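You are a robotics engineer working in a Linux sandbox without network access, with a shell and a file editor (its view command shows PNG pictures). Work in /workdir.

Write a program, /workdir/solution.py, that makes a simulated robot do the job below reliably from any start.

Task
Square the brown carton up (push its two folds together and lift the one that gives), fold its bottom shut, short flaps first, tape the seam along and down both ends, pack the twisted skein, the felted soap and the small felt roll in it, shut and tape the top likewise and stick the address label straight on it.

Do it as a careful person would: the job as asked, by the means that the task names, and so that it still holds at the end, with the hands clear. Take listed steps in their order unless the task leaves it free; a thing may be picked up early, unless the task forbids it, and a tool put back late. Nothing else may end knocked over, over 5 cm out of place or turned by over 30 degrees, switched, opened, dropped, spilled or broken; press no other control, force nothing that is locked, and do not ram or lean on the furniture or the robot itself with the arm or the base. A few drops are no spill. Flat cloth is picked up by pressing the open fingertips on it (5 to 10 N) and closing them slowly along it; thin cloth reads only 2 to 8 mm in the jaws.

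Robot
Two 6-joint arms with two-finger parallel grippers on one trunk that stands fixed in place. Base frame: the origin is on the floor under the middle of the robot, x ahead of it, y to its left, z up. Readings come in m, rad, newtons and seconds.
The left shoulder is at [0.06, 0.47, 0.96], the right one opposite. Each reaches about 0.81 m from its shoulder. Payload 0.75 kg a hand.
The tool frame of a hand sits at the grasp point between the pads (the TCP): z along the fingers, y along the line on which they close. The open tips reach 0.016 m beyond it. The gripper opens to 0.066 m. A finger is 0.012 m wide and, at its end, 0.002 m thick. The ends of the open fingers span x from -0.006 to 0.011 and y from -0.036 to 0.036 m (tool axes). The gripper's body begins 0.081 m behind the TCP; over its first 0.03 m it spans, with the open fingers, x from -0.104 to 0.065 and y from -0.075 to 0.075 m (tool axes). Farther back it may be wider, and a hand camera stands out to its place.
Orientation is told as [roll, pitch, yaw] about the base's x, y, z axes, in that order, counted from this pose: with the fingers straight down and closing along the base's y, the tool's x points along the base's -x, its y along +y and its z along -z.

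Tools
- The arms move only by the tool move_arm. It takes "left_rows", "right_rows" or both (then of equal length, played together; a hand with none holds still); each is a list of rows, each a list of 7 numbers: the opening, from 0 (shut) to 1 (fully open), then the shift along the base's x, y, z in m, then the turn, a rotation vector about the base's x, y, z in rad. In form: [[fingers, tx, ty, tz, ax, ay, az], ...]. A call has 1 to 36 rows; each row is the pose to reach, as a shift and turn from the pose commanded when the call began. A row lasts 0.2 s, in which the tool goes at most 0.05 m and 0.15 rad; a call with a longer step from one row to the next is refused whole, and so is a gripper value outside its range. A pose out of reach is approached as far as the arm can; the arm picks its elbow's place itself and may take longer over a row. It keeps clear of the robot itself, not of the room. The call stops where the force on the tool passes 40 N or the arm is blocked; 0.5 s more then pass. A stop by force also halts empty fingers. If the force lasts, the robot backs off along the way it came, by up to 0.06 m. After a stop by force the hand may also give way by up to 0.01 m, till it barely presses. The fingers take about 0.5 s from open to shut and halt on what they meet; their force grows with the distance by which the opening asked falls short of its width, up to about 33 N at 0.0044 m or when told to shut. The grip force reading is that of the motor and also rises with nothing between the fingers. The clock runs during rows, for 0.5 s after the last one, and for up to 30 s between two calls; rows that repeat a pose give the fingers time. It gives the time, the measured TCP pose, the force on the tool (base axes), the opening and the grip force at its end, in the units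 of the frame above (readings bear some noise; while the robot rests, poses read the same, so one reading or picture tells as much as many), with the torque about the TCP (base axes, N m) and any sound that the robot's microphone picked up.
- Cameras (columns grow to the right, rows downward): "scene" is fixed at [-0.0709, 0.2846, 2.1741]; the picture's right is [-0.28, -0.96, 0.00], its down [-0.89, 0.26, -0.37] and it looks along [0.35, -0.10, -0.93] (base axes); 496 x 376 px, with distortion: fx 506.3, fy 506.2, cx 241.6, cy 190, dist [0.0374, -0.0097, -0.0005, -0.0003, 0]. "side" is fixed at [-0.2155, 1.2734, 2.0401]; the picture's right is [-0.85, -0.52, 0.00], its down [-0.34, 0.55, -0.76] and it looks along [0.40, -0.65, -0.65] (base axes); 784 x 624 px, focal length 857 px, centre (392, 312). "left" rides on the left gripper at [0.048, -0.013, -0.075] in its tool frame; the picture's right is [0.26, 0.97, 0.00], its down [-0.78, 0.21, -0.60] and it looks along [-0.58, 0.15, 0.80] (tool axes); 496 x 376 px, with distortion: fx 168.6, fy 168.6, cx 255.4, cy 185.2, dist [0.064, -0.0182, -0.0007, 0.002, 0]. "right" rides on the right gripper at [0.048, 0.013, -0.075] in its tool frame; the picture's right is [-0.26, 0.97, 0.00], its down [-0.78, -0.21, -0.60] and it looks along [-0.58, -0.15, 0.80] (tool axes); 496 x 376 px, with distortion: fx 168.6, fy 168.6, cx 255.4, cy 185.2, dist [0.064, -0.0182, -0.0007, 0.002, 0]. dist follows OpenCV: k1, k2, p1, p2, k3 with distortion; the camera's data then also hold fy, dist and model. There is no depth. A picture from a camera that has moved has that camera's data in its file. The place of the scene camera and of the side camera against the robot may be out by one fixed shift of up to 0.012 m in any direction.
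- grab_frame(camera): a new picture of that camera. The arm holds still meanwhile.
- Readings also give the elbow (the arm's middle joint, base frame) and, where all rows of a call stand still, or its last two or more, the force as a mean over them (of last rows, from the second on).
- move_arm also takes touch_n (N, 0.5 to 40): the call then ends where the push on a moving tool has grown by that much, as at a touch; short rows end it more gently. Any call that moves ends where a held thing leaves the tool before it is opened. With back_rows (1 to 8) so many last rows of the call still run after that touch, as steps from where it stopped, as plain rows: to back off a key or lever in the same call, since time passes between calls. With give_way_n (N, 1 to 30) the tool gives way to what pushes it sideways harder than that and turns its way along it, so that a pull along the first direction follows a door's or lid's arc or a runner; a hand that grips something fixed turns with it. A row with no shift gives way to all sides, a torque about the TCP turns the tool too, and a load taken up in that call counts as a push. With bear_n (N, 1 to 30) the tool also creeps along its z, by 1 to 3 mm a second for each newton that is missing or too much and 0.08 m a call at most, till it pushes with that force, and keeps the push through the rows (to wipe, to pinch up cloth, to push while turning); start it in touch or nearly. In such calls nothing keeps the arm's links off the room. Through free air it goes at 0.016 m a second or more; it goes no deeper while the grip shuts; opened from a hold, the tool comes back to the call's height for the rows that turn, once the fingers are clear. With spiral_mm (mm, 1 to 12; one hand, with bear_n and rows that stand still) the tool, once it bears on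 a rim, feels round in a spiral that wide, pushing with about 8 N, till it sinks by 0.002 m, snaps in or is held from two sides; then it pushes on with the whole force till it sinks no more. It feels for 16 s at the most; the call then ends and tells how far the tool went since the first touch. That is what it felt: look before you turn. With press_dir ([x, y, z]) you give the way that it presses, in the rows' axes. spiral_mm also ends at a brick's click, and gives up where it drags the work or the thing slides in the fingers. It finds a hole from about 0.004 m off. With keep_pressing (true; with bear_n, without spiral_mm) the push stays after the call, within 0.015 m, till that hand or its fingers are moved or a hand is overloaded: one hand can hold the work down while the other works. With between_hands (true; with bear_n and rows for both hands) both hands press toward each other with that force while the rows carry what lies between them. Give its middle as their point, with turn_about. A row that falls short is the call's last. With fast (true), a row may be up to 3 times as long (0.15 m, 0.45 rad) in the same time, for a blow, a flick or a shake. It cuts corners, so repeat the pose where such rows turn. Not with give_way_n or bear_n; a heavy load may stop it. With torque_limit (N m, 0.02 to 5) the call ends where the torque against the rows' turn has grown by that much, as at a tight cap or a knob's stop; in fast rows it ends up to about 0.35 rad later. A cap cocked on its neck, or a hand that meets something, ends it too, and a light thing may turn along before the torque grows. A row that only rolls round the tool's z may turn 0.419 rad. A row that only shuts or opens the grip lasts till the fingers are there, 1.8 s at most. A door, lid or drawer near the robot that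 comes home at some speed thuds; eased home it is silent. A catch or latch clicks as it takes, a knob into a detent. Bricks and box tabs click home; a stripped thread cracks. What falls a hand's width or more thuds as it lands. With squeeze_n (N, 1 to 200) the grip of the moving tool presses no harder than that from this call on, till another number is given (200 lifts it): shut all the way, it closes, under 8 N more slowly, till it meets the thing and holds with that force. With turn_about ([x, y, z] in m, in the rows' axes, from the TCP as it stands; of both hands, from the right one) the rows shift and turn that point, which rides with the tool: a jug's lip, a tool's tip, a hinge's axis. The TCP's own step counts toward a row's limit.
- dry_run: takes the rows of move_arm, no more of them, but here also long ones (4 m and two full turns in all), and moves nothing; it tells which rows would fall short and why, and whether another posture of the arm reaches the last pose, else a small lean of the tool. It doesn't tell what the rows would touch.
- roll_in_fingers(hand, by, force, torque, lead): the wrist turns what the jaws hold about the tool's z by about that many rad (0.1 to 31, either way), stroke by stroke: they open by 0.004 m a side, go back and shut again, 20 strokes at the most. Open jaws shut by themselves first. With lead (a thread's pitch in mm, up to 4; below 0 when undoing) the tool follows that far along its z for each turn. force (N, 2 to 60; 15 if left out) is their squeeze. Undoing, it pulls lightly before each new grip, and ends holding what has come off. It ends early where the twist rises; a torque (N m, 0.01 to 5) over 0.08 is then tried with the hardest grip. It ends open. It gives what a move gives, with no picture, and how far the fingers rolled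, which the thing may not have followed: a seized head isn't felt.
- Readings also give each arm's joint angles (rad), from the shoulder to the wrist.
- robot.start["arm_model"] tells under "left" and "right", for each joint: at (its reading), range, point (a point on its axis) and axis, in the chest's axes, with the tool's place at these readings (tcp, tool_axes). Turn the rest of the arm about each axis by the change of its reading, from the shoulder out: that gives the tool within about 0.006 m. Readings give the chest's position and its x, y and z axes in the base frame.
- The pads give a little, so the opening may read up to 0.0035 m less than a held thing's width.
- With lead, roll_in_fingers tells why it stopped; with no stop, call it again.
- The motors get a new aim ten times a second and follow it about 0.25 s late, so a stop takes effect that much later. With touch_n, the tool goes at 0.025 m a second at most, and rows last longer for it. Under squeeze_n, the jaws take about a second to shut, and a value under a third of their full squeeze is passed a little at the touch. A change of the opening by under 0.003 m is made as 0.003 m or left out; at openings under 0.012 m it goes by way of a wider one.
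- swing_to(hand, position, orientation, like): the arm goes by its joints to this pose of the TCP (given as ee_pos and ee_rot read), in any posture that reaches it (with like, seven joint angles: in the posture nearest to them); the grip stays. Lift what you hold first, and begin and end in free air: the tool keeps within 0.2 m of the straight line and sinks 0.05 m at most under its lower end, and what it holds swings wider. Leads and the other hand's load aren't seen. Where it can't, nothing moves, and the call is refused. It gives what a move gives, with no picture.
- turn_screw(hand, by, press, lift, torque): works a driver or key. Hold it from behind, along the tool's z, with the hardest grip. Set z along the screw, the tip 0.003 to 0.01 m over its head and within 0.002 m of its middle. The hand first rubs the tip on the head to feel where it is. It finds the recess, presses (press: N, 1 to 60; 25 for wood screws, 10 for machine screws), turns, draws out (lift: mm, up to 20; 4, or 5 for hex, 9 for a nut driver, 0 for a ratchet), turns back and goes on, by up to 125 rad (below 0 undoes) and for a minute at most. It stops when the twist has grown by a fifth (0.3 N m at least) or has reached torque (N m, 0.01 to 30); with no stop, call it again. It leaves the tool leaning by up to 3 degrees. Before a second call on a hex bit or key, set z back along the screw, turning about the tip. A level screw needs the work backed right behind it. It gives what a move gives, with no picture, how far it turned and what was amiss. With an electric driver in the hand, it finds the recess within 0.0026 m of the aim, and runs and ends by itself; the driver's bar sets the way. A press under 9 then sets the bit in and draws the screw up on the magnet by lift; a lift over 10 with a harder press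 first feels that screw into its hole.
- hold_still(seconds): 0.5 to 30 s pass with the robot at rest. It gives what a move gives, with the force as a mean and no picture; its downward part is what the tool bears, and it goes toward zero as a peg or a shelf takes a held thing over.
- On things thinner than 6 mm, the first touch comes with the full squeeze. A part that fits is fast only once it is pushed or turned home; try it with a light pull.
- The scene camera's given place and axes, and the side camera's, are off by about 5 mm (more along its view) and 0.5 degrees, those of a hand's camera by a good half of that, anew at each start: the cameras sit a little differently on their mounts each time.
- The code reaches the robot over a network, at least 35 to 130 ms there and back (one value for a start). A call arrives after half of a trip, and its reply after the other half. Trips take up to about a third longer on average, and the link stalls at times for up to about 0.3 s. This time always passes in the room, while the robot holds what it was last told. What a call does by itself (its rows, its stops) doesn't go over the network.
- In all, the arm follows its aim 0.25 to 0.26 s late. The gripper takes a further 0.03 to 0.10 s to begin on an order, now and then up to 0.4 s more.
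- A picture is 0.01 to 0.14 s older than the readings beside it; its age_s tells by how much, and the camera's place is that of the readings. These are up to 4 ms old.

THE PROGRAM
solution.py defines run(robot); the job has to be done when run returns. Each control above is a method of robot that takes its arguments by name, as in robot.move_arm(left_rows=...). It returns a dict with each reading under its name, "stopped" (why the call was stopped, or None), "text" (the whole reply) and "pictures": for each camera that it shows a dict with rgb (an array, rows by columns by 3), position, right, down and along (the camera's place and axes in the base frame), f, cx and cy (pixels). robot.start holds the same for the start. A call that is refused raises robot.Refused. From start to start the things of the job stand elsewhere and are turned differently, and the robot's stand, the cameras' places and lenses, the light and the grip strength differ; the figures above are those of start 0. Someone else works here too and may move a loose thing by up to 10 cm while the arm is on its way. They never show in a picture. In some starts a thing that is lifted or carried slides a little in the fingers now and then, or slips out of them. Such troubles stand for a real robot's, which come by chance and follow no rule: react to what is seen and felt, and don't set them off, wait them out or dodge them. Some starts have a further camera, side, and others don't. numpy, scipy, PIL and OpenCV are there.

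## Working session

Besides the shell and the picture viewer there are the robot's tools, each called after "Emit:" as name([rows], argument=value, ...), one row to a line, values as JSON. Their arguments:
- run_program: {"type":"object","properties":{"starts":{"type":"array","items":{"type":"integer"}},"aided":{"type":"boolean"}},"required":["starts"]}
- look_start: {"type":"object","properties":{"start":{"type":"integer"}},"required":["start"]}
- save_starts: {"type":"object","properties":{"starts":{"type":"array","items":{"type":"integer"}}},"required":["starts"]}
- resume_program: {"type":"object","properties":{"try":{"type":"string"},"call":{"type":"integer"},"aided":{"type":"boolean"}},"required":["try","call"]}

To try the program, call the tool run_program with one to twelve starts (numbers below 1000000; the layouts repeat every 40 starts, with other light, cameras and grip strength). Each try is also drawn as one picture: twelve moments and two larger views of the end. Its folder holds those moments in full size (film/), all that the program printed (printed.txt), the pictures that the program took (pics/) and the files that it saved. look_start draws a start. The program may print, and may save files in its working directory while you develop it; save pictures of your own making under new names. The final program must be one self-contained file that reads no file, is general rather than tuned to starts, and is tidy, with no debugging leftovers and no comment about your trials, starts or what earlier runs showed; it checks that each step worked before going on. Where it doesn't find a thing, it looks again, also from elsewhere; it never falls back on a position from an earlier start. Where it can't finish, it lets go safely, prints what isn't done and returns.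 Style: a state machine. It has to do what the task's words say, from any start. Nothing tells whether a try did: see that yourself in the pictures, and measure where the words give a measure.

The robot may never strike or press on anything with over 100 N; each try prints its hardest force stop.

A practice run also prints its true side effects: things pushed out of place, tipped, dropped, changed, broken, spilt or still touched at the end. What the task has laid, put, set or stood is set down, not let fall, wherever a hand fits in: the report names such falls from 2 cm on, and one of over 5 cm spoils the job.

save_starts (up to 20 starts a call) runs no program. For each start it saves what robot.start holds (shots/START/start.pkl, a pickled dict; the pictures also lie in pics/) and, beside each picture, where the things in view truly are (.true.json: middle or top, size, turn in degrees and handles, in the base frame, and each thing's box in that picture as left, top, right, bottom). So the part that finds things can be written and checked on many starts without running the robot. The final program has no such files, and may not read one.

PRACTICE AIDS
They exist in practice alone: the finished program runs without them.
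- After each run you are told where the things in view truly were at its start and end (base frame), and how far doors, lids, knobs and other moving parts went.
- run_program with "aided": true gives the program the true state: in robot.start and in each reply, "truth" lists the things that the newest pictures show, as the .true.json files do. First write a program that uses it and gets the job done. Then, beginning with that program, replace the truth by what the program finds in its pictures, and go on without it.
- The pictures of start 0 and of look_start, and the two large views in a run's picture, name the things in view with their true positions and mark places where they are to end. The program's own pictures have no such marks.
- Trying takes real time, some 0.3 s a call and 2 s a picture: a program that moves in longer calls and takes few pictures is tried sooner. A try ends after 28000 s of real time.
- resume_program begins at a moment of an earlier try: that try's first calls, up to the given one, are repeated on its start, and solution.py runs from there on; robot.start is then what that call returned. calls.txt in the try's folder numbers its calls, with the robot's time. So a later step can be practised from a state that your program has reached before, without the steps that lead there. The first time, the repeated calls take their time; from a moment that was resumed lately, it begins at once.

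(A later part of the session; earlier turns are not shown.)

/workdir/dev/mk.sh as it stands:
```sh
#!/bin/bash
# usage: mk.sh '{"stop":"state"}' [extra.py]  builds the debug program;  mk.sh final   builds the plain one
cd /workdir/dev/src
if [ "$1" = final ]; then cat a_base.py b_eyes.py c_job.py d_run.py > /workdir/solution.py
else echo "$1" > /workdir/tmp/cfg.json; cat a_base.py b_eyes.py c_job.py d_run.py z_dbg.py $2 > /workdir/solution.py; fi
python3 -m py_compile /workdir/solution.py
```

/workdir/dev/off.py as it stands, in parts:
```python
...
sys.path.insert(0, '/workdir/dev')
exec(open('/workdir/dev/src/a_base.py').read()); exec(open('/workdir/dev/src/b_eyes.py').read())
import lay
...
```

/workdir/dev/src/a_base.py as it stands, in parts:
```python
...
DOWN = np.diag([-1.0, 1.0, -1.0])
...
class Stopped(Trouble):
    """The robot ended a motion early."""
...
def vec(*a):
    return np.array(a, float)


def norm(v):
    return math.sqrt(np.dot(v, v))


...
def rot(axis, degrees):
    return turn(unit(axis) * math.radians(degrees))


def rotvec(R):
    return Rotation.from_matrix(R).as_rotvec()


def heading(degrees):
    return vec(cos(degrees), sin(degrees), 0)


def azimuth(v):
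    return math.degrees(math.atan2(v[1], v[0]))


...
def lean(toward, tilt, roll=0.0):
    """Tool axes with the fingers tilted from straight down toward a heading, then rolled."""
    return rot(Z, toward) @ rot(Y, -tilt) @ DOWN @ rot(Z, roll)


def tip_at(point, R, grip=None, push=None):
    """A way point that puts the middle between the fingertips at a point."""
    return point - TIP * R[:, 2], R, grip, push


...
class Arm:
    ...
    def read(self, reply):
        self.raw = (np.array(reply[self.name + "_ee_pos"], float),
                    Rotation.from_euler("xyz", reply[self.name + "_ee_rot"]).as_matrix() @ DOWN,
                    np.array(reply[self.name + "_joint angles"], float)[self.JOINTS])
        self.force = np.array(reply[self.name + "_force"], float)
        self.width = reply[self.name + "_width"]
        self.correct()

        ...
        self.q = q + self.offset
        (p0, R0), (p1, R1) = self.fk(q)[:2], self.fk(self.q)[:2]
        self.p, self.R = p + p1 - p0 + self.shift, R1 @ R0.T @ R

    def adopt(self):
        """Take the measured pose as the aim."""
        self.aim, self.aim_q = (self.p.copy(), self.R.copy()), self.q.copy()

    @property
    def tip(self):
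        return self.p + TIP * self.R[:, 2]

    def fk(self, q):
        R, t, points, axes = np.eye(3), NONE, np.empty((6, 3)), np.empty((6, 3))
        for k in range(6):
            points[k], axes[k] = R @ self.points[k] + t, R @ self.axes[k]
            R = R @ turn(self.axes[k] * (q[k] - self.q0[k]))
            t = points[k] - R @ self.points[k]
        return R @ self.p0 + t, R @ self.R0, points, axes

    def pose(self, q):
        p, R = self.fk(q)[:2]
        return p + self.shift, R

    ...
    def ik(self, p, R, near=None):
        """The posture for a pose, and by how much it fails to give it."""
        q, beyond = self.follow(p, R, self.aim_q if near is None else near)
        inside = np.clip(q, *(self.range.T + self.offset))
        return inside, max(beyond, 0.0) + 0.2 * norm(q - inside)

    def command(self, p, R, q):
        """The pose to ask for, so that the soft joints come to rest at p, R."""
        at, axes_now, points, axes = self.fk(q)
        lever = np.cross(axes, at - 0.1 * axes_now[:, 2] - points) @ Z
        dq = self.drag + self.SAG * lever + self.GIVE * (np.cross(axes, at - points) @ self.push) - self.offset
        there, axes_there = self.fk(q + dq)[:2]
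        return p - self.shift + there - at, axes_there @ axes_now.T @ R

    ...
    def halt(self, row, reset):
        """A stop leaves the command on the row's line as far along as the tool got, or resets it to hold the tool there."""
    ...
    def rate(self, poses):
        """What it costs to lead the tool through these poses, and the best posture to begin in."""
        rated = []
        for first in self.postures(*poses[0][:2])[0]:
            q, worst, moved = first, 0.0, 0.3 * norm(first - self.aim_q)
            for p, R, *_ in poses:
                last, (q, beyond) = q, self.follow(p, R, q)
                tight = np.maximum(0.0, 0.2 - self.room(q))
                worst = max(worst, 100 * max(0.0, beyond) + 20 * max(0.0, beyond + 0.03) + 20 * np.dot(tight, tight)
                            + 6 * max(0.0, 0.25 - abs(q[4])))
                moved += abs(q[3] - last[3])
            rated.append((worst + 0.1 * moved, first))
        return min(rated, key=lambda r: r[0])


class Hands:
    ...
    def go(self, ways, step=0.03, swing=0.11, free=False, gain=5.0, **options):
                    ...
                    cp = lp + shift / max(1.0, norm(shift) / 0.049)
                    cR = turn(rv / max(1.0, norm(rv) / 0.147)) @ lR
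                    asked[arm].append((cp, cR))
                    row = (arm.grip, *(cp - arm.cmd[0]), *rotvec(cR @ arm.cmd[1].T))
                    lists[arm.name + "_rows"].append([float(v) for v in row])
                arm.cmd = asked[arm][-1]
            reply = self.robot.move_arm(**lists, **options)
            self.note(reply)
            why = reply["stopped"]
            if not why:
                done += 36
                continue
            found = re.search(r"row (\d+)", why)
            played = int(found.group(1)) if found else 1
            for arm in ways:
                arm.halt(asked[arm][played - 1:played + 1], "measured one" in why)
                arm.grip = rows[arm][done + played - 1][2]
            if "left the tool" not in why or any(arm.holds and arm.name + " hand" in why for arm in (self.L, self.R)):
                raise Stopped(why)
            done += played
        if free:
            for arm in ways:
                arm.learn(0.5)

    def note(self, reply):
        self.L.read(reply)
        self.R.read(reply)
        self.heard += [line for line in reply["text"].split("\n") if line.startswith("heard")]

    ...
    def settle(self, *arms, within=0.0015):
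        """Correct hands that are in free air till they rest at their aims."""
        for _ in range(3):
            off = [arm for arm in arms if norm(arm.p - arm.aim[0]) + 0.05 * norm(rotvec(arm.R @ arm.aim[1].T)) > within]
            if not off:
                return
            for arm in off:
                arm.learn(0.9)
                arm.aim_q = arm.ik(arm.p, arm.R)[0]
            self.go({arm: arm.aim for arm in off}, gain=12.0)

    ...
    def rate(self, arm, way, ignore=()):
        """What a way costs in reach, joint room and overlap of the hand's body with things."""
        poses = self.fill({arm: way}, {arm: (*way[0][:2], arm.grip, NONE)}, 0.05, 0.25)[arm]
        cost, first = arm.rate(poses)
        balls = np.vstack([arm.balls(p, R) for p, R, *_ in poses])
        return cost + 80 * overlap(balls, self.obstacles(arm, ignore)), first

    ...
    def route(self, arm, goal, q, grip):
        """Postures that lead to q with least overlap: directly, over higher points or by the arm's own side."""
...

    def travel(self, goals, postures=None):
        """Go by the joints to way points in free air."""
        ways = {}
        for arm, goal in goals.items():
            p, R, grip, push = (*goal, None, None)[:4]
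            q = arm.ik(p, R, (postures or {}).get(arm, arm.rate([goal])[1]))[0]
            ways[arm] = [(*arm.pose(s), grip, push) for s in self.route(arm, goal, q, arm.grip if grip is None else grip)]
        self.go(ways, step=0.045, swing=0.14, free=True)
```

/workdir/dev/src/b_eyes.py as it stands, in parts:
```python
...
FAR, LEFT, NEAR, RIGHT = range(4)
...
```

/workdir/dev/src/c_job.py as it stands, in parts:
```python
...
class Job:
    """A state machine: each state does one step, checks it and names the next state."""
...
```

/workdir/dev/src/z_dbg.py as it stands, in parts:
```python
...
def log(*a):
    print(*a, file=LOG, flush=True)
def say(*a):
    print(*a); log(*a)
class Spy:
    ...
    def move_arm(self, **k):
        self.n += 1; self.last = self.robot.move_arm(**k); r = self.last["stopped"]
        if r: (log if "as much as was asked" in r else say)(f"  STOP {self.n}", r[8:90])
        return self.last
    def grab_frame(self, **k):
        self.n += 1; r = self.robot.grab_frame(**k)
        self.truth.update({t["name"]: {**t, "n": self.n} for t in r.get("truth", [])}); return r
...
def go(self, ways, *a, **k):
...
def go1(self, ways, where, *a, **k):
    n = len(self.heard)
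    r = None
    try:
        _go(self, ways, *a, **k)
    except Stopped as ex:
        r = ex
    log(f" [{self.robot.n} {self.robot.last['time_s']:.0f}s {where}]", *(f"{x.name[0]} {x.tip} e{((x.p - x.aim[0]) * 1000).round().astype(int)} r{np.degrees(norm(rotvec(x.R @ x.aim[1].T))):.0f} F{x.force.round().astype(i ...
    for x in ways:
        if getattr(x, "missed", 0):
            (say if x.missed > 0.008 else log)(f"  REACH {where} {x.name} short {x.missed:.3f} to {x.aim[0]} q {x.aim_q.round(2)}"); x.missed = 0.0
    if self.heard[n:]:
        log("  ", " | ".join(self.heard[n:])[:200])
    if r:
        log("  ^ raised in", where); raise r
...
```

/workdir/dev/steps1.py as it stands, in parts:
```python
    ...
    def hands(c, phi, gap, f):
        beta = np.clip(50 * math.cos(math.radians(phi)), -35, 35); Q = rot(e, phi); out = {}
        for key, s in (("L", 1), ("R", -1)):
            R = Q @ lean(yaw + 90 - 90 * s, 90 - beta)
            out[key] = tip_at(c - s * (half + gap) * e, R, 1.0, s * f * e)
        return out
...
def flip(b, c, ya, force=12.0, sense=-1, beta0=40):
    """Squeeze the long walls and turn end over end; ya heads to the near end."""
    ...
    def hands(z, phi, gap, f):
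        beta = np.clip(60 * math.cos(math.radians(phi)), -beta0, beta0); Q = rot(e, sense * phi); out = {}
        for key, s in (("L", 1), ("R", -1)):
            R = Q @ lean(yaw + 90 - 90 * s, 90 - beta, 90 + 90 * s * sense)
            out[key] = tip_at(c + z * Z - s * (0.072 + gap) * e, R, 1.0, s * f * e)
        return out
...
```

Emit:
resume_program(try="083_start0", call=130, aided=true)

```text
start 0: the program ran to its end; ended at 352 s after 89 calls; force stops 0; side effects: none; picture: runs/084_start0/film.png
truly, at the start (base frame, m): brown carton middle [0.495, 0.122, 0.742], turned -85.0 degrees; twisted skein middle [0.518, 0.536, 0.758], turned 175.0 degrees; brown carton inside top [0.451, 0.119, 0.813], turned -85.0 degrees; felted soap middle [0.387, 0.399, 0.756], turned 102.0 degrees; small felt roll middle [0.474, 0.335, 0.759], turned -74.0 degrees; address label middle [0.499, -0.385, 0.815], turned -81.0 degrees; leaflet middle [0.709, 0.42, 0.887], turned -88.0 degrees; brown carton left bottom flap middle [0.41, 0.15, 0.748], turned to 0.0 degrees (shut 90.0, open 0.0); brown carton left wall middle [0.492, 0.157, 0.748], turned to 2.0 degrees (shut 90.0, open 0.0); brown carton back bottom flap middle [0.421, -0.024, 0.751], turned to 0.0 degrees (shut 90.0, open 0.0); brown carton left top flap middle [0.574, 0.164, 0.748], turned to 0.0 degrees (shut 90.0, open 0.0); brown carton front bottom flap middle [0.409, 0.115, 0.742], turned to 0.0 degrees (shut 90.0, open 0.0); brown carton front top flap middle [0.581, 0.13, 0.742], turned to 0.0 degrees (shut 90.0, open 0.0); brown carton back wall middle [0.507, -0.017, 0.751], turned to 178.0 degrees (shut 90.0, open 0.0); teal tape gun middle [0.531, -0.195, 0.769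], turned -3.0 degrees; brown carton back top flap middle [0.593, -0.01, 0.751], turned to 0.0 degrees (shut 90.0, open 0.0)
truly, at the end (base frame, m): brown carton middle [0.418, -0.073, 0.861], turned -23.0 degrees; twisted skein middle [0.518, 0.536, 0.758], turned 175.0 degrees; brown carton inside top [0.446, -0.007, 0.906], turned -23.0 degrees; felted soap middle [0.387, 0.399, 0.756], turned 102.0 degrees; small felt roll middle [0.474, 0.335, 0.759], turned -74.0 degrees; address label middle [0.499, -0.385, 0.815], turned -81.0 degrees; brown carton front bottom flap middle [0.432, -0.04, 0.912], turned to 90.3 degrees (shut 90.0, open 0.0); brown carton left bottom flap middle [0.382, 0.018, 0.908], turned to 90.0 degrees (shut 90.0, open 0.0); brown carton back bottom flap middle [0.465, 0.024, 0.912], turned to 90.3 degrees (shut 90.0, open 0.0); brown carton right bottom flap middle [0.515, -0.034, 0.905], turned to 94.5 degrees (shut 90.0, open 0.0); brown carton left wall middle [0.35, 0.034, 0.861], turned to 87.3 degrees (shut 90.0, open 0.0); brown carton back wall middle [0.479, 0.057, 0.861], turned to 92.7 degrees (shut 90.0, open 0.0); brown carton front top flap middle [0.418, -0.073, 0.775], turned to -0.3 degrees (shut 90.0, open 0.0); brown carton left top flap middle [0.35, 0.034, 0.779], turned to -0.0 degrees (shut 90.0, open 0.0); brown carton back top flap middle [0.479, 0.057, 0.775], turned to 0.6 degrees (shut 90.0, open 0.0)
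truly, parts that move: brown carton left bottom flap turns from 90 (shut) to 0 (open) degrees: 0 at the start, -3.6 to 105.2 on the way, 90 at the end; brown carton left wall turns from 90 (shut) to 0 (open) degrees: 2 at the start, 2 to 135 on the way, 87.3 at the end; brown carton back bottom flap turns from 90 (shut) to 0 (open) degrees: 0 at the start, -1.4 to 90.4 on the way, 90.3 at the end; brown carton left top flap turns from 90 (shut) to 0 (open) degrees: 0 at the start, 0 to 0 on the way, -0 at the end; brown carton front bottom flap turns from 90 (shut) to 0 (open) degrees: 0 at the start, -1.9 to 90.8 on the way, 90.3 at the end; brown carton front top flap turns from 90 (shut) to 0 (open) degrees: 0 at the start, -10.1 to 2.1 on the way, -0.3 at the end; brown carton back wall turns from 90 (shut) to 0 (open) degrees: 178 at the start, 45 to 178 on the way, 92.7 at the end; brown carton back top flap turns from 90 (shut) to 0 (open) degrees: 0 at the start, -0.3 to 8.5 on the way, 0.6 at the end
resumed 083_start0/state130.key take_gun 0.004
  fit 177 bottom up 0.420 0.012 -27 sh-2 q0.76 -6,0,-0@90/95 -6,1,-0@78/90 -6,2,-0@90/90 -6,1,-0@79/90 1s
  fit 188 on end 0.431 0.009 -16 sh3 q0.43 ? ? ? ? 1s
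  fit 192 on end 0.443 -0.006 -23 sh-7 q0.66 ? ? ? ? 1s
  fit 201 on end 0.443 -0.006 -23 sh-6 q0.68 ? ? ? ? 1s
  fit 210 on end 0.443 -0.006 -23 sh-6 q0.68 ? ? ? ? 1s
  fit 219 on end 0.442 -0.006 -23 sh-6 q0.69 ? ? ? ? 1s
               ~~~~~~~~~~^^^^^^^^^^^^^^^^^^^^^^^^^^^^^^^
  File "solution.py", line 1220, in pinch
    raise Trouble("a flap does not let itself be taken")
<run_path>.Trouble: a flap does not let itself be taken

take_gun@130 tape@137 put_gun@169 tip_over@177 set_upright@192 -> set_upright
```

```bash
cd /workdir; sed -n '/== put_gun/,/== set_up/p' runs/084_start0/log.txt | cut -c1-200; ls runs/084_start0/film runs/084_start0/pics | head -70 | tr '\n' ' '
```

```text
== put_gun 169
 [170 284s travel:459] r [ 0.482 -0.207  0.883] e[ 1  0 -3] r1 F[ 6  7 -6] w0.0216
   heard: snap
 [171 288s put_gun:1392] r [ 0.48  -0.205  0.76 ] e[-1  1  1] r1 F[-4 -4  2] w0.0219
 [172 289s jaws:370] r [ 0.482 -0.204  0.761] e[1 3 2] r1 F[0 0 2] w0.0656
 [173 291s put_gun:1394] r [ 0.48  -0.206  0.886] e[-1  1  0] r0 F[ 1  0 -4] w0.0656
 [174 297s travel:459] l [0.366 0.197 1.028] e[ 0  1 -2] r0 F[ 5 -4  2] w0.0656 r [ 0.367 -0.173  1.031] e[2 1 2] r1 F[5 3 0] w0.0656
  fit 177 bottom up 0.420 0.012 -27 sh-2 q0.76 -6,0,-0@90/95 -6,1,-0@78/90 -6,2,-0@90/90 -6,1,-0@79/90 1s
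== tip_over 177
  choose left [65.0, 7.0] [ 0.3  0.7  1.6 -1.7 -1.6 -0.3] 0.15
 [178 301s travel:459] l [0.592 0.232 1.031] e[143  79 116] r90 F[-6  3  0] w0.0456
  choose right [30.0, 7.0] [ 0.9  0.3  2.5 -0.1 -1.1 -0.5] 0.20
 [179 306s travel:459] r [ 0.319 -0.075  0.92 ] e[-1  1  0] r0 F[1 2 2] w0.0467
 [180 306s tip_over:1466] l [0.592 0.231 1.031] e[154 100 167] r90 F[-2  2  0] w0.0456 r [ 0.327 -0.065  0.897] e[ -5 -11  27] r0 F[-2 -3  3] w0.0467
 [181 309s tip_over:1468] l [0.45  0.105 0.929] e[33  5 60] r34 F[-5  2  3] w0.0456 r [ 0.339 -0.029  0.888] e[-3  2 17] r1 F[-2 -4  4] w0.0467
 [182 314s tip_over:1468] l [0.452 0.131 0.971] e[39  6 61] r18 F[-6  1  1] w0.0456 r [ 0.389 -0.007  0.951] e[-24  16  36] r4 F[-8 -6 16] w0.0443
 [183 316s tip_over:1468] l [0.471 0.175 0.948] e[57 21 57] r18 F[ 8 -2 -3] w0.0456 r [ 0.406 -0.045  0.944] e[-8  8 47] r5 F[ 1  5 19] w0.0437
 [184 318s tip_over:1468] l [0.469 0.197 1.014] e[55 22 52] r18 F[ 0 -1 -4] w0.0456 r [ 0.415 -0.079  0.974] e[ 1 -6  8] r0 F[ 7  4 -3] w0.0467
 [185 321s travel:459] l [0.415 0.259 1.067] e[58 20 52] r18 F[ 6 -2  2] w0.0656 r [ 0.354 -0.14   1.028] e[-2 -5 11] r0 F[6 3 0] w0.0656
  fit 188 on end 0.431 0.009 -16 sh3 q0.43 ? ? ? ? 1s
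 [189 325s travel:459] l [0.425 0.154 1.181] e[150 -27 156] r37 F[ 4 -2  2] w0.0656 r [ 0.371 -0.036  1.148] e[ 98  44 122] r43 F[4 4 0] w0.0656
  fit 192 on end 0.443 -0.006 -23 sh-7 q0.66 ? ? ? ? 1s
== set_upright 192
runs/084_start0/film: 00_0s.png 01_26s.png 02_56s.png 03_81s.png 04_115s.png 05_141s.png 06_175s.png 07_209s.png 08_244s.png 09_297s.png 10_325s.png 11_352s.png  runs/084_start0/pics: 156_scene.json 156_scene.png 158_right.json 158_right.png 159_scene.json 159_scene.png 164_right.json 164_right.png 167_right.json 167_right.png 169_right.json 169_right.png 171_right.json 171_right.png 173_right.json 173_right.png 175_right.json 175_right.png 178_right.json 178_right.png 184_right.json 184_right.png 187_right.json 187_right.png 189_right.json 189_right.png 191_right.json 191_right.png 193_right.json 193_right.png 195_right.json 195_right.png 206_left.json 206_left.png 207_right.json 207_right.png 208_scene.json 208_scene.png 218_left.json 218_left.png 219_right.json 219_right.png 220_scene.json 220_scene.png 222_left.json 222_left.png 223_right.json 223_right.png 224_scene.json 224_scene.png 231_left.json 231_left.png 232_right.json 232_right.png 233_scene.json 
```

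View /workdir/runs/084_start0/film.png

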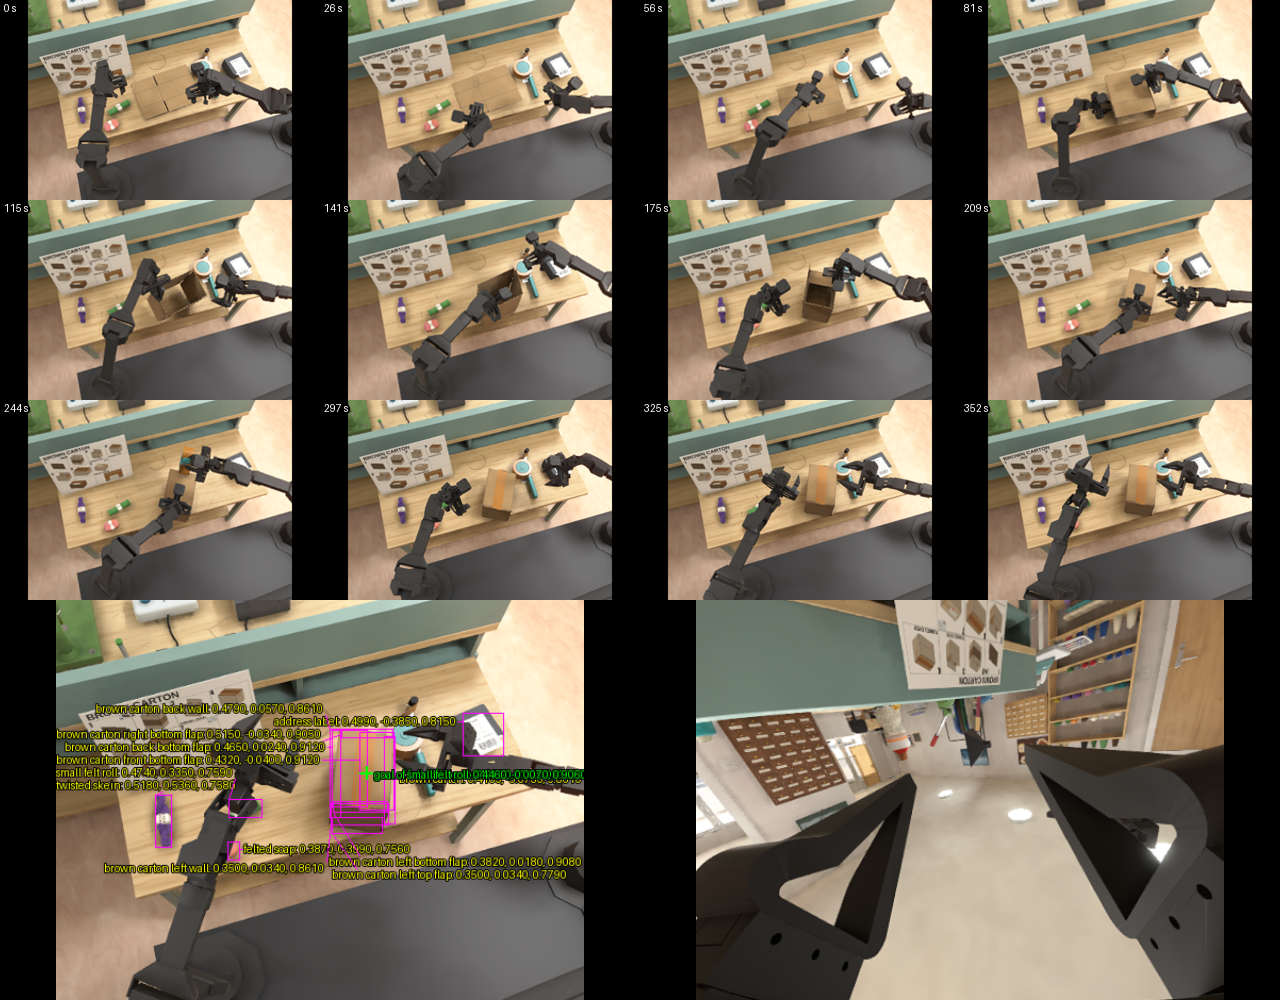

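```bash
cd /workdir; grep -n "" runs/084_start0/calls.txt | sed -n '200,215p' | cut -c1-260; sed -n '/== tape/,/== put_gun/p' runs/084_start0/log.txt | tail -8 | cut -c1-200
```

```text
200:200 333.5 s grab_frame
201:201 333.6 s grab_frame
202:202 336.2 s move_arm
203:203 337.0 s move_arm
204:204 338.8 s move_arm
205:205 340.6 s move_arm
206:206 341.6 s move_arm
207:207 342.8 s move_arm
208:208 342.8 s grab_frame
209:209 342.9 s grab_frame
210:210 343.1 s grab_frame
211:211 345.6 s move_arm
212:212 346.5 s move_arm
213:213 348.3 s move_arm
214:214 350.0 s move_arm
215:215 351.0 s move_arm
   heard: rip
  held 36 roller [0.154 0.03  0.114] q0.79
 [165 271s roll_tape:1417] r [0.211 0.135 0.959] e[ 23 -10   0] r5 F[-1  2 -1] w0.0235
  held 35 roller [0.149 0.054 0.107] q0.78
 [167 275s roll_tape:1417] r [0.211 0.128 1.017] e[-4 -5  1] r2 F[  1 -10  -5] w0.0232
 [168 277s tape:1442] r [0.227 0.128 1.138] e[ 1  2 -8] r1 F[ 0  0 -7] w0.023
 [169 280s tape:1443] l [0.488 0.115 0.968] e[ 1  1 -3] r0 F[-4  1 -2] w0.0656
== put_gun 169
```

```bash
cd /workdir; python3 - <<'E'
p='dev/src/z_dbg.py'; s=open(p).read()
s=s.replace('''    if self.heard[n:]:
        log(''','''        if norm(x.q - x.aim_q) > 0.5:
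            say(f"  OFF {self.robot.n} {where} {x.name} q {x.q.round(2)} aim {x.aim_q.round(2)}"); log(self.robot.last["text"][:600])
    if self.heard[n:]:
        log(''')
open(p,'w').write(s)
E
cat > dev/src/x1.py <<'E'
def tip_over(self):
    arm = self.L; carton = self.carton
    inward = heading(carton.yaw - 90 * arm.side)
    axes = rot(heading(carton.yaw + 90), -65) @ lean(azimuth(inward), 83)
    p = tip_at(carton.middle - 0.05 * heading(carton.yaw) - 0.0735 * inward + 0.009 * Z, axes)[0] - 0.05 * inward + 0.05 * Z
    q = arm.ik(p, axes, vec(0.3, 0.7, 1.6, -1.7, -1.6, -0.3))[0]
    r = self.hands.route(arm, (p, axes), q, 0.7)
    print(len(r), arm.q.round(2))
    for i in range(0, len(r), 3):
        self.go({arm: [arm.pose(s) for s in r[i:i+3]]}, step=0.045, swing=0.14); print(arm.aim_q.round(2), arm.q.round(2))
    return "done"
Job.tip_over = tip_over
E
dev/mk.sh '{"fits":1}' x1.py
```

```text
(no output)
```

Emit:
resume_program(try="084_start0", call=177)

```text
start 0: the program ran to its end; ended at 306 s after 9 calls; force stops 0; side effects: none; picture: runs/085_start0/film.png
truly, at the start (base frame, m): brown carton middle [0.495, 0.122, 0.742], turned -85.0 degrees; twisted skein middle [0.518, 0.536, 0.758], turned 175.0 degrees; brown carton inside top [0.451, 0.119, 0.813], turned -85.0 degrees; felted soap middle [0.387, 0.399, 0.756], turned 102.0 degrees; small felt roll middle [0.474, 0.335, 0.759], turned -74.0 degrees; address label middle [0.499, -0.385, 0.815], turned -81.0 degrees; leaflet middle [0.709, 0.42, 0.887], turned -88.0 degrees; brown carton left bottom flap middle [0.41, 0.15, 0.748], turned to 0.0 degrees (shut 90.0, open 0.0); brown carton left wall middle [0.492, 0.157, 0.748], turned to 2.0 degrees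 (shut 90.0, open 0.0); brown carton back bottom flap middle [0.421, -0.024, 0.751], turned to 0.0 degrees (shut 90.0, open 0.0); brown carton left top flap middle [0.574, 0.164, 0.748], turned to 0.0 degrees (shut 90.0, open 0.0); brown carton front bottom flap middle [0.409, 0.115, 0.742], turned to 0.0 degrees (shut 90.0, open 0.0); brown carton front top flap middle [0.581, 0.13, 0.742], turned to 0.0 degrees (shut 90.0, open 0.0); brown carton back wall middle [0.507, -0.017, 0.751], turned to 178.0 degrees (shut 90.0, open 0.0); teal tape gun middle [0.531, -0.195, 0.769], turned -3.0 degrees; brown carton back top flap middle [0.593, -0.01, 0.751], turned to 0.0 degrees (shut 90.0, open 0.0)
truly, at the end (base frame, m): brown carton middle [0.392, -0.052, 0.861], turned -26.0 degrees; twisted skein middle [0.518, 0.536, 0.758], turned 175.0 degrees; brown carton inside top [0.423, 0.012, 0.906], turned -26.0 degrees; felted soap middle [0.387, 0.399, 0.756], turned 102.0 degrees; small felt roll middle [0.474, 0.335, 0.759], turned -74.0 degrees; address label middle [0.499, -0.385, 0.815], turned -81.0 degrees; brown carton front bottom flap middle [0.407, -0.02, 0.912], turned to 90.3 degrees (shut 90.0, open 0.0); brown carton right bottom flap middle [0.491, -0.019, 0.905], turned to 94.8 degrees (shut 90.0, open 0.0); brown carton left bottom flap middle [0.361, 0.041, 0.908], turned to 90.0 degrees (shut 90.0, open 0.0); brown carton back bottom flap middle [0.444, 0.042, 0.912], turned to 90.3 degrees (shut 90.0, open 0.0); brown carton back wall middle [0.46, 0.074, 0.861], turned to 92.7 degrees (shut 90.0, open 0.0); brown carton right wall middle [0.522, -0.036, 0.861], turned to 87.3 degrees (shut 90.0, open 0.0); leaflet middle [0.709, 0.42, 0.887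], turned -88.0 degrees; brown carton front top flap middle [0.392, -0.052, 0.775], turned to 0.2 degrees (shut 90.0, open 0.0); brown carton left wall middle [0.33, 0.058, 0.861], turned to 87.3 degrees (shut 90.0, open 0.0); teal tape gun middle [0.531, -0.191, 0.769], turned -3.0 degrees
truly, parts that move: brown carton left bottom flap turns from 90 (shut) to 0 (open) degrees: 0 at the start, 0 to 90 on the way, 90 at the end; brown carton left wall turns from 90 (shut) to 0 (open) degrees: 2 at the start, 2 to 87.3 on the way, 87.3 at the end; brown carton back bottom flap turns from 90 (shut) to 0 (open) degrees: 0 at the start, 0 to 90.4 on the way, 90.3 at the end; brown carton left top flap turns from 90 (shut) to 0 (open) degrees: 0 at the start, 0 to 0 on the way, -0 at the end; brown carton front bottom flap turns from 90 (shut) to 0 (open) degrees: 0 at the start, 0 to 90.4 on the way, 90.3 at the end; brown carton front top flap turns from 90 (shut) to 0 (open) degrees: 0 at the start, -0.8 to 0.2 on the way, 0.2 at the end; brown carton back wall turns from 90 (shut) to 0 (open) degrees: 178 at the start, 92.7 to 178 on the way, 92.7 at the end; brown carton back top flap turns from 90 (shut) to 0 (open) degrees: 0 at the start, 0 to 6 on the way, 1.5 at the end
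resumed 084_start0/state177.key tip_over 0.002
26 [ 0.51 -0.13  1.91  0.54  0.97 -1.03]
[ 0.48 -0.04  1.88  0.28  0.67 -0.94] [ 0.48 -0.03  1.87  0.3   0.68 -0.95]
[ 0.46  0.07  1.84  0.03  0.38 -0.86] [ 0.45  0.07  1.84  0.06  0.38 -0.89]
[ 0.43  0.17  1.81 -0.22  0.08 -0.79] [ 0.43  0.17  1.8  -0.08  0.09 -0.93]
  OFF 181 tip_over:1655 left q [ 0.42  0.18  1.79 -0.05  0.05 -0.98] aim [ 0.4   0.27  1.77 -0.48 -0.21 -0.7 ]
[ 0.4   0.27  1.77 -0.48 -0.21 -0.7 ] [ 0.42  0.18  1.79 -0.05  0.05 -0.98]
  OFF 182 tip_over:1655 left q [ 0.42  0.18  1.79 -0.06  0.05 -0.97] aim [ 0.37  0.37  1.74 -0.73 -0.51 -0.63]
[ 0.37  0.37  1.74 -0.73 -0.51 -0.63] [ 0.42  0.18  1.79 -0.06  0.05 -0.97]
  OFF 183 tip_over:1655 left q [ 0.43  0.19  1.79 -0.06  0.05 -0.97] aim [ 0.35  0.47  1.7  -0.99 -0.81 -0.55]
[ 0.35  0.47  1.7  -0.99 -0.81 -0.55] [ 0.43  0.19  1.79 -0.06  0.05 -0.97]
  OFF 184 tip_over:1655 left q [ 0.43  0.19  1.79 -0.06  0.05 -0.97] aim [ 0.32  0.57  1.66 -1.24 -1.1  -0.47]
[ 0.32  0.57  1.66 -1.24 -1.1  -0.47] [ 0.43  0.19  1.79 -0.06  0.05 -0.97]
  OFF 185 tip_over:1655 left q [ 0.43  0.19  1.79 -0.06  0.05 -0.97] aim [ 0.29  0.67  1.63 -1.49 -1.4  -0.39]
[ 0.29  0.67  1.63 -1.49 -1.4  -0.39] [ 0.43  0.19  1.79 -0.06  0.05 -0.97]
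  OFF 186 tip_over:1655 left q [ 0.43  0.19  1.79 -0.06  0.05 -0.98] aim [ 0.27  0.74  1.6  -1.66 -1.59 -0.34]
[ 0.27  0.74  1.6  -1.66 -1.59 -0.34] [ 0.43  0.19  1.79 -0.06  0.05 -0.98]
tip_over@177 -> done
```

```bash
cd /workdir; grep -A12 "OFF 181" runs/085_start0/log.txt | cut -c1-500; grep -l "swing_to" dev/*.py
```

```text
  OFF 181 tip_over:1655 left q [ 0.42  0.18  1.79 -0.05  0.05 -0.98] aim [ 0.4   0.27  1.77 -0.48 -0.21 -0.7 ]
time_s: 301.6
left_ee_pos: [0.5771, 0.2271, 1.0471]
left_ee_rot: [1.108, -0.422, -1.808]
left_force: [-4.7, 2.2, -0.6]
left_wrist_torque: [0.03, 0.11, 0.03]
left_width: 0.0656
left_gripper_force: 0.0
left_joint angles: [0.44, 0.18, 0.0, 1.789, -0.105, 0.023, -1.002]
left_elbow: [0.162, 0.4218, 1.2451]
left hand out of reach, approached as far as the arm can: row 1 (row 1: the arm can't take that pose from this posture; short by 0.009 m and 0.052 rad)
right_ee_pos: [0.3682, -0.1822, 1.0437]
right_ee_rot: [-0.059, -0.606, 1.346]
```

```bash
cd /workdir; python3 - <<'E'
p='dev/src/a_base.py'; s=open(p).read()
s=s.replace('''            why = reply["stopped"]
            if not why:
                done += 36
''','''            why = reply["stopped"]
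            for arm in ways:
                if f"{arm.name} hand out of reach" in reply["text"] and not why and arm.miss > 0.04:
                    arm.halt(asked[arm][-2:], True)
                    raise Stopped(f"the {arm.name} hand does not get there")
            if not why:
                done += 36
''')
s=s.replace('''    def fk(self, q):''','''    @property
    def miss(self):
        return norm(self.p - self.aim[0]) + 0.05 * norm(rotvec(self.R @ self.aim[1].T))

    def fk(self, q):''')
s=s.replace("if norm(arm.p - arm.aim[0]) + 0.05 * norm(rotvec(arm.R @ arm.aim[1].T)) > within]","if arm.miss > within]")
s=s.replace("0.3 * norm(first - self.aim_q)\n","0.3 * norm(first - self.aim_q) + 2 * (first[4] * self.aim_q[4] < 0)\n")
a=s.index('    def travel(self')
s=s[:a]+'''    def flip(self, arm, q):
        """Rows cannot lead the wrist through its straight position, but a swing by the joints can."""
        p, R = arm.command(*arm.pose(q), q)
        reply = self.robot.swing_to(hand=arm.name, position=p.tolist(), like=np.insert(q - arm.offset, 2, 0.0).tolist(),
                                    orientation=Rotation.from_matrix(R @ DOWN).as_euler("xyz").tolist())
        self.note(reply)
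        arm.aim, arm.aim_q, arm.cmd = arm.pose(q), q, (p, R)
        if reply["stopped"]:
            arm.halt([arm.cmd] * 2, True)
            raise Stopped(reply["stopped"])

    def travel(self, goals, postures=None):
        """Go by the joints to way points in free air."""
        ways = {}
        for arm, goal in goals.items():
            p, R, grip, push = (*goal, None, None)[:4]
            q = arm.ik(p, R, (postures or {}).get(arm, arm.rate([goal])[1]))[0]
            route = [arm.aim_q] + self.route(arm, goal, q, arm.grip if grip is None else grip)
            ways[arm] = [(*arm.pose(s), grip, push) for s in route]
            if q[4] * arm.aim_q[4] < 0:
                bends = np.sign(q[4]) * np.array(route)[:, 4]
                before = max(np.flatnonzero(bends < -0.3), default=0)
                after = min(before + np.flatnonzero(bends[before:] > 0.3), default=len(route) - 1)
                self.go({arm: ways[arm][:before + 1]}, step=0.045, swing=0.14)
                self.flip(arm, route[after])
                ways[arm] = ways[arm][after:]
        self.go(ways, step=0.045, swing=0.14, free=True)
'''
open(p,'w').write(s)
p='dev/src/z_dbg.py'; s=open(p).read()
s=s.replace('''    def grab_frame(self, **k):''','''    def swing_to(self, **k):
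        self.n += 1; self.last = self.robot.swing_to(**k); log(f" [{self.n} flip {k['hand']}]", self.last["stopped"]); return self.last
    def grab_frame(self, **k):''')
s=s.replace('''        return self.last
''','''        for line in self.last["text"].split("\\n"):
            if "out of reach" in line: log("  FAR", line[:10], line[58:260])
        return self.last
''',1)
s=s.replace('; log(self.robot.last["text"][:600])','')
open(p,'w').write(s)
E
dev/mk.sh '{"fits":1,"stop":"spread"}'
```

```text
(no output)
```

Emit:
resume_program(try="084_start0", call=177, aided=true)

```text
start 0: the program ran to its end; ended at 348 s after 24 calls; force stops 0; side effects: none; picture: runs/086_start0/film.png
truly, at the start (base frame, m): brown carton middle [0.495, 0.122, 0.742], turned -85.0 degrees; twisted skein middle [0.518, 0.536, 0.758], turned 175.0 degrees; brown carton inside top [0.451, 0.119, 0.813], turned -85.0 degrees; felted soap middle [0.387, 0.399, 0.756], turned 102.0 degrees; small felt roll middle [0.474, 0.335, 0.759], turned -74.0 degrees; address label middle [0.499, -0.385, 0.815], turned -81.0 degrees; leaflet middle [0.709, 0.42, 0.887], turned -88.0 degrees; brown carton left bottom flap middle [0.41, 0.15, 0.748], turned to 0.0 degrees (shut 90.0, open 0.0); brown carton left wall middle [0.492, 0.157, 0.748], turned to 2.0 degrees (shut 90.0, open 0.0); brown carton back bottom flap middle [0.421, -0.024, 0.751], turned to 0.0 degrees (shut 90.0, open 0.0); brown carton left top flap middle [0.574, 0.164, 0.748], turned to 0.0 degrees (shut 90.0, open 0.0); brown carton front bottom flap middle [0.409, 0.115, 0.742], turned to 0.0 degrees (shut 90.0, open 0.0); brown carton front top flap middle [0.581, 0.13, 0.742], turned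 to 0.0 degrees (shut 90.0, open 0.0); brown carton back wall middle [0.507, -0.017, 0.751], turned to 178.0 degrees (shut 90.0, open 0.0); teal tape gun middle [0.531, -0.195, 0.769], turned -3.0 degrees; brown carton back top flap middle [0.593, -0.01, 0.751], turned to 0.0 degrees (shut 90.0, open 0.0)
truly, at the end (base frame, m): brown carton middle [0.43, 0.021, 0.792], turned -170.0 degrees; twisted skein middle [0.518, 0.536, 0.758], turned 175.0 degrees; brown carton inside top [0.418, 0.092, 0.748], turned -170.0 degrees; felted soap middle [0.387, 0.399, 0.756], turned 102.0 degrees; small felt roll middle [0.474, 0.335, 0.759], turned -74.0 degrees; address label middle [0.499, -0.385, 0.815], turned -81.0 degrees; brown carton back top flap middle [0.399, 0.161, 0.879], turned to 1.5 degrees (shut 90.0, open 0.0); brown carton front top flap middle [0.43, 0.021, 0.879], turned to -0.3 degrees (shut 90.0, open 0.0); brown carton right top flap middle [0.31, 0.073, 0.875], turned to 0.1 degrees (shut 90.0, open 0.0); brown carton back wall middle [0.399, 0.162, 0.792], turned to 92.7 degrees (shut 90.0, open 0.0); brown carton left top flap middle [0.52, 0.11, 0.875], turned to 0.0 degrees (shut 90.0, open 0.0); brown carton right wall middle [0.309, 0.073, 0.792], turned to 87.3 degrees (shut 90.0, open 0.0); brown carton back bottom flap middle [0.405, 0.126, 0.742], turned to 90.3 degrees (shut 90.0, open 0.0); brown carton front bottom flap middle [0.424, 0.056, 0.742], turned to 90.3 degrees (shut 90.0, open 0.0); brown carton right bottom flap middle [0.344, 0.081, 0.747], turned to 91.9 degrees (shut 90.0, open 0.0); teal tape gun middle [0.531, -0.191, 0.769], turned -3.0 degrees
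truly, parts that move: brown carton left bottom flap turns from 90 (shut) to 0 (open) degrees: 0 at the start, 0 to 90 on the way, 90 at the end; brown carton left wall turns from 90 (shut) to 0 (open) degrees: 2 at the start, 2 to 87.3 on the way, 87.3 at the end; brown carton back bottom flap turns from 90 (shut) to 0 (open) degrees: 0 at the start, 0 to 90.3 on the way, 90.3 at the end; brown carton left top flap turns from 90 (shut) to 0 (open) degrees: 0 at the start, 0 to 0 on the way, 0 at the end; brown carton front bottom flap turns from 90 (shut) to 0 (open) degrees: 0 at the start, 0 to 90.3 on the way, 90.3 at the end; brown carton front top flap turns from 90 (shut) to 0 (open) degrees: 0 at the start, -0.3 to 0.2 on the way, -0.3 at the end; brown carton back wall turns from 90 (shut) to 0 (open) degrees: 178 at the start, 92.7 to 178 on the way, 92.7 at the end; brown carton back top flap turns from 90 (shut) to 0 (open) degrees: 0 at the start, -1.3 to 1.6 on the way, 1.5 at the end
resumed 085_start0/state177.key tip_over 0.000
  fit 190 on end 0.400 0.051 -0 sh1 q0.79 -8,5,1@5/0 -7,-0,-2@2/1 -8,-5,0@3/0 -9,-0,3@3/-0 1s
  fit 201 upright 0.408 0.093 10 sh3 q0.87 -6,1,-0@2/0 -7,1,-0@-2/2 -6,1,-0@2/0 -5,1,-0@-0/-0 1s
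tip_over@177 set_upright@190 -> spread
```

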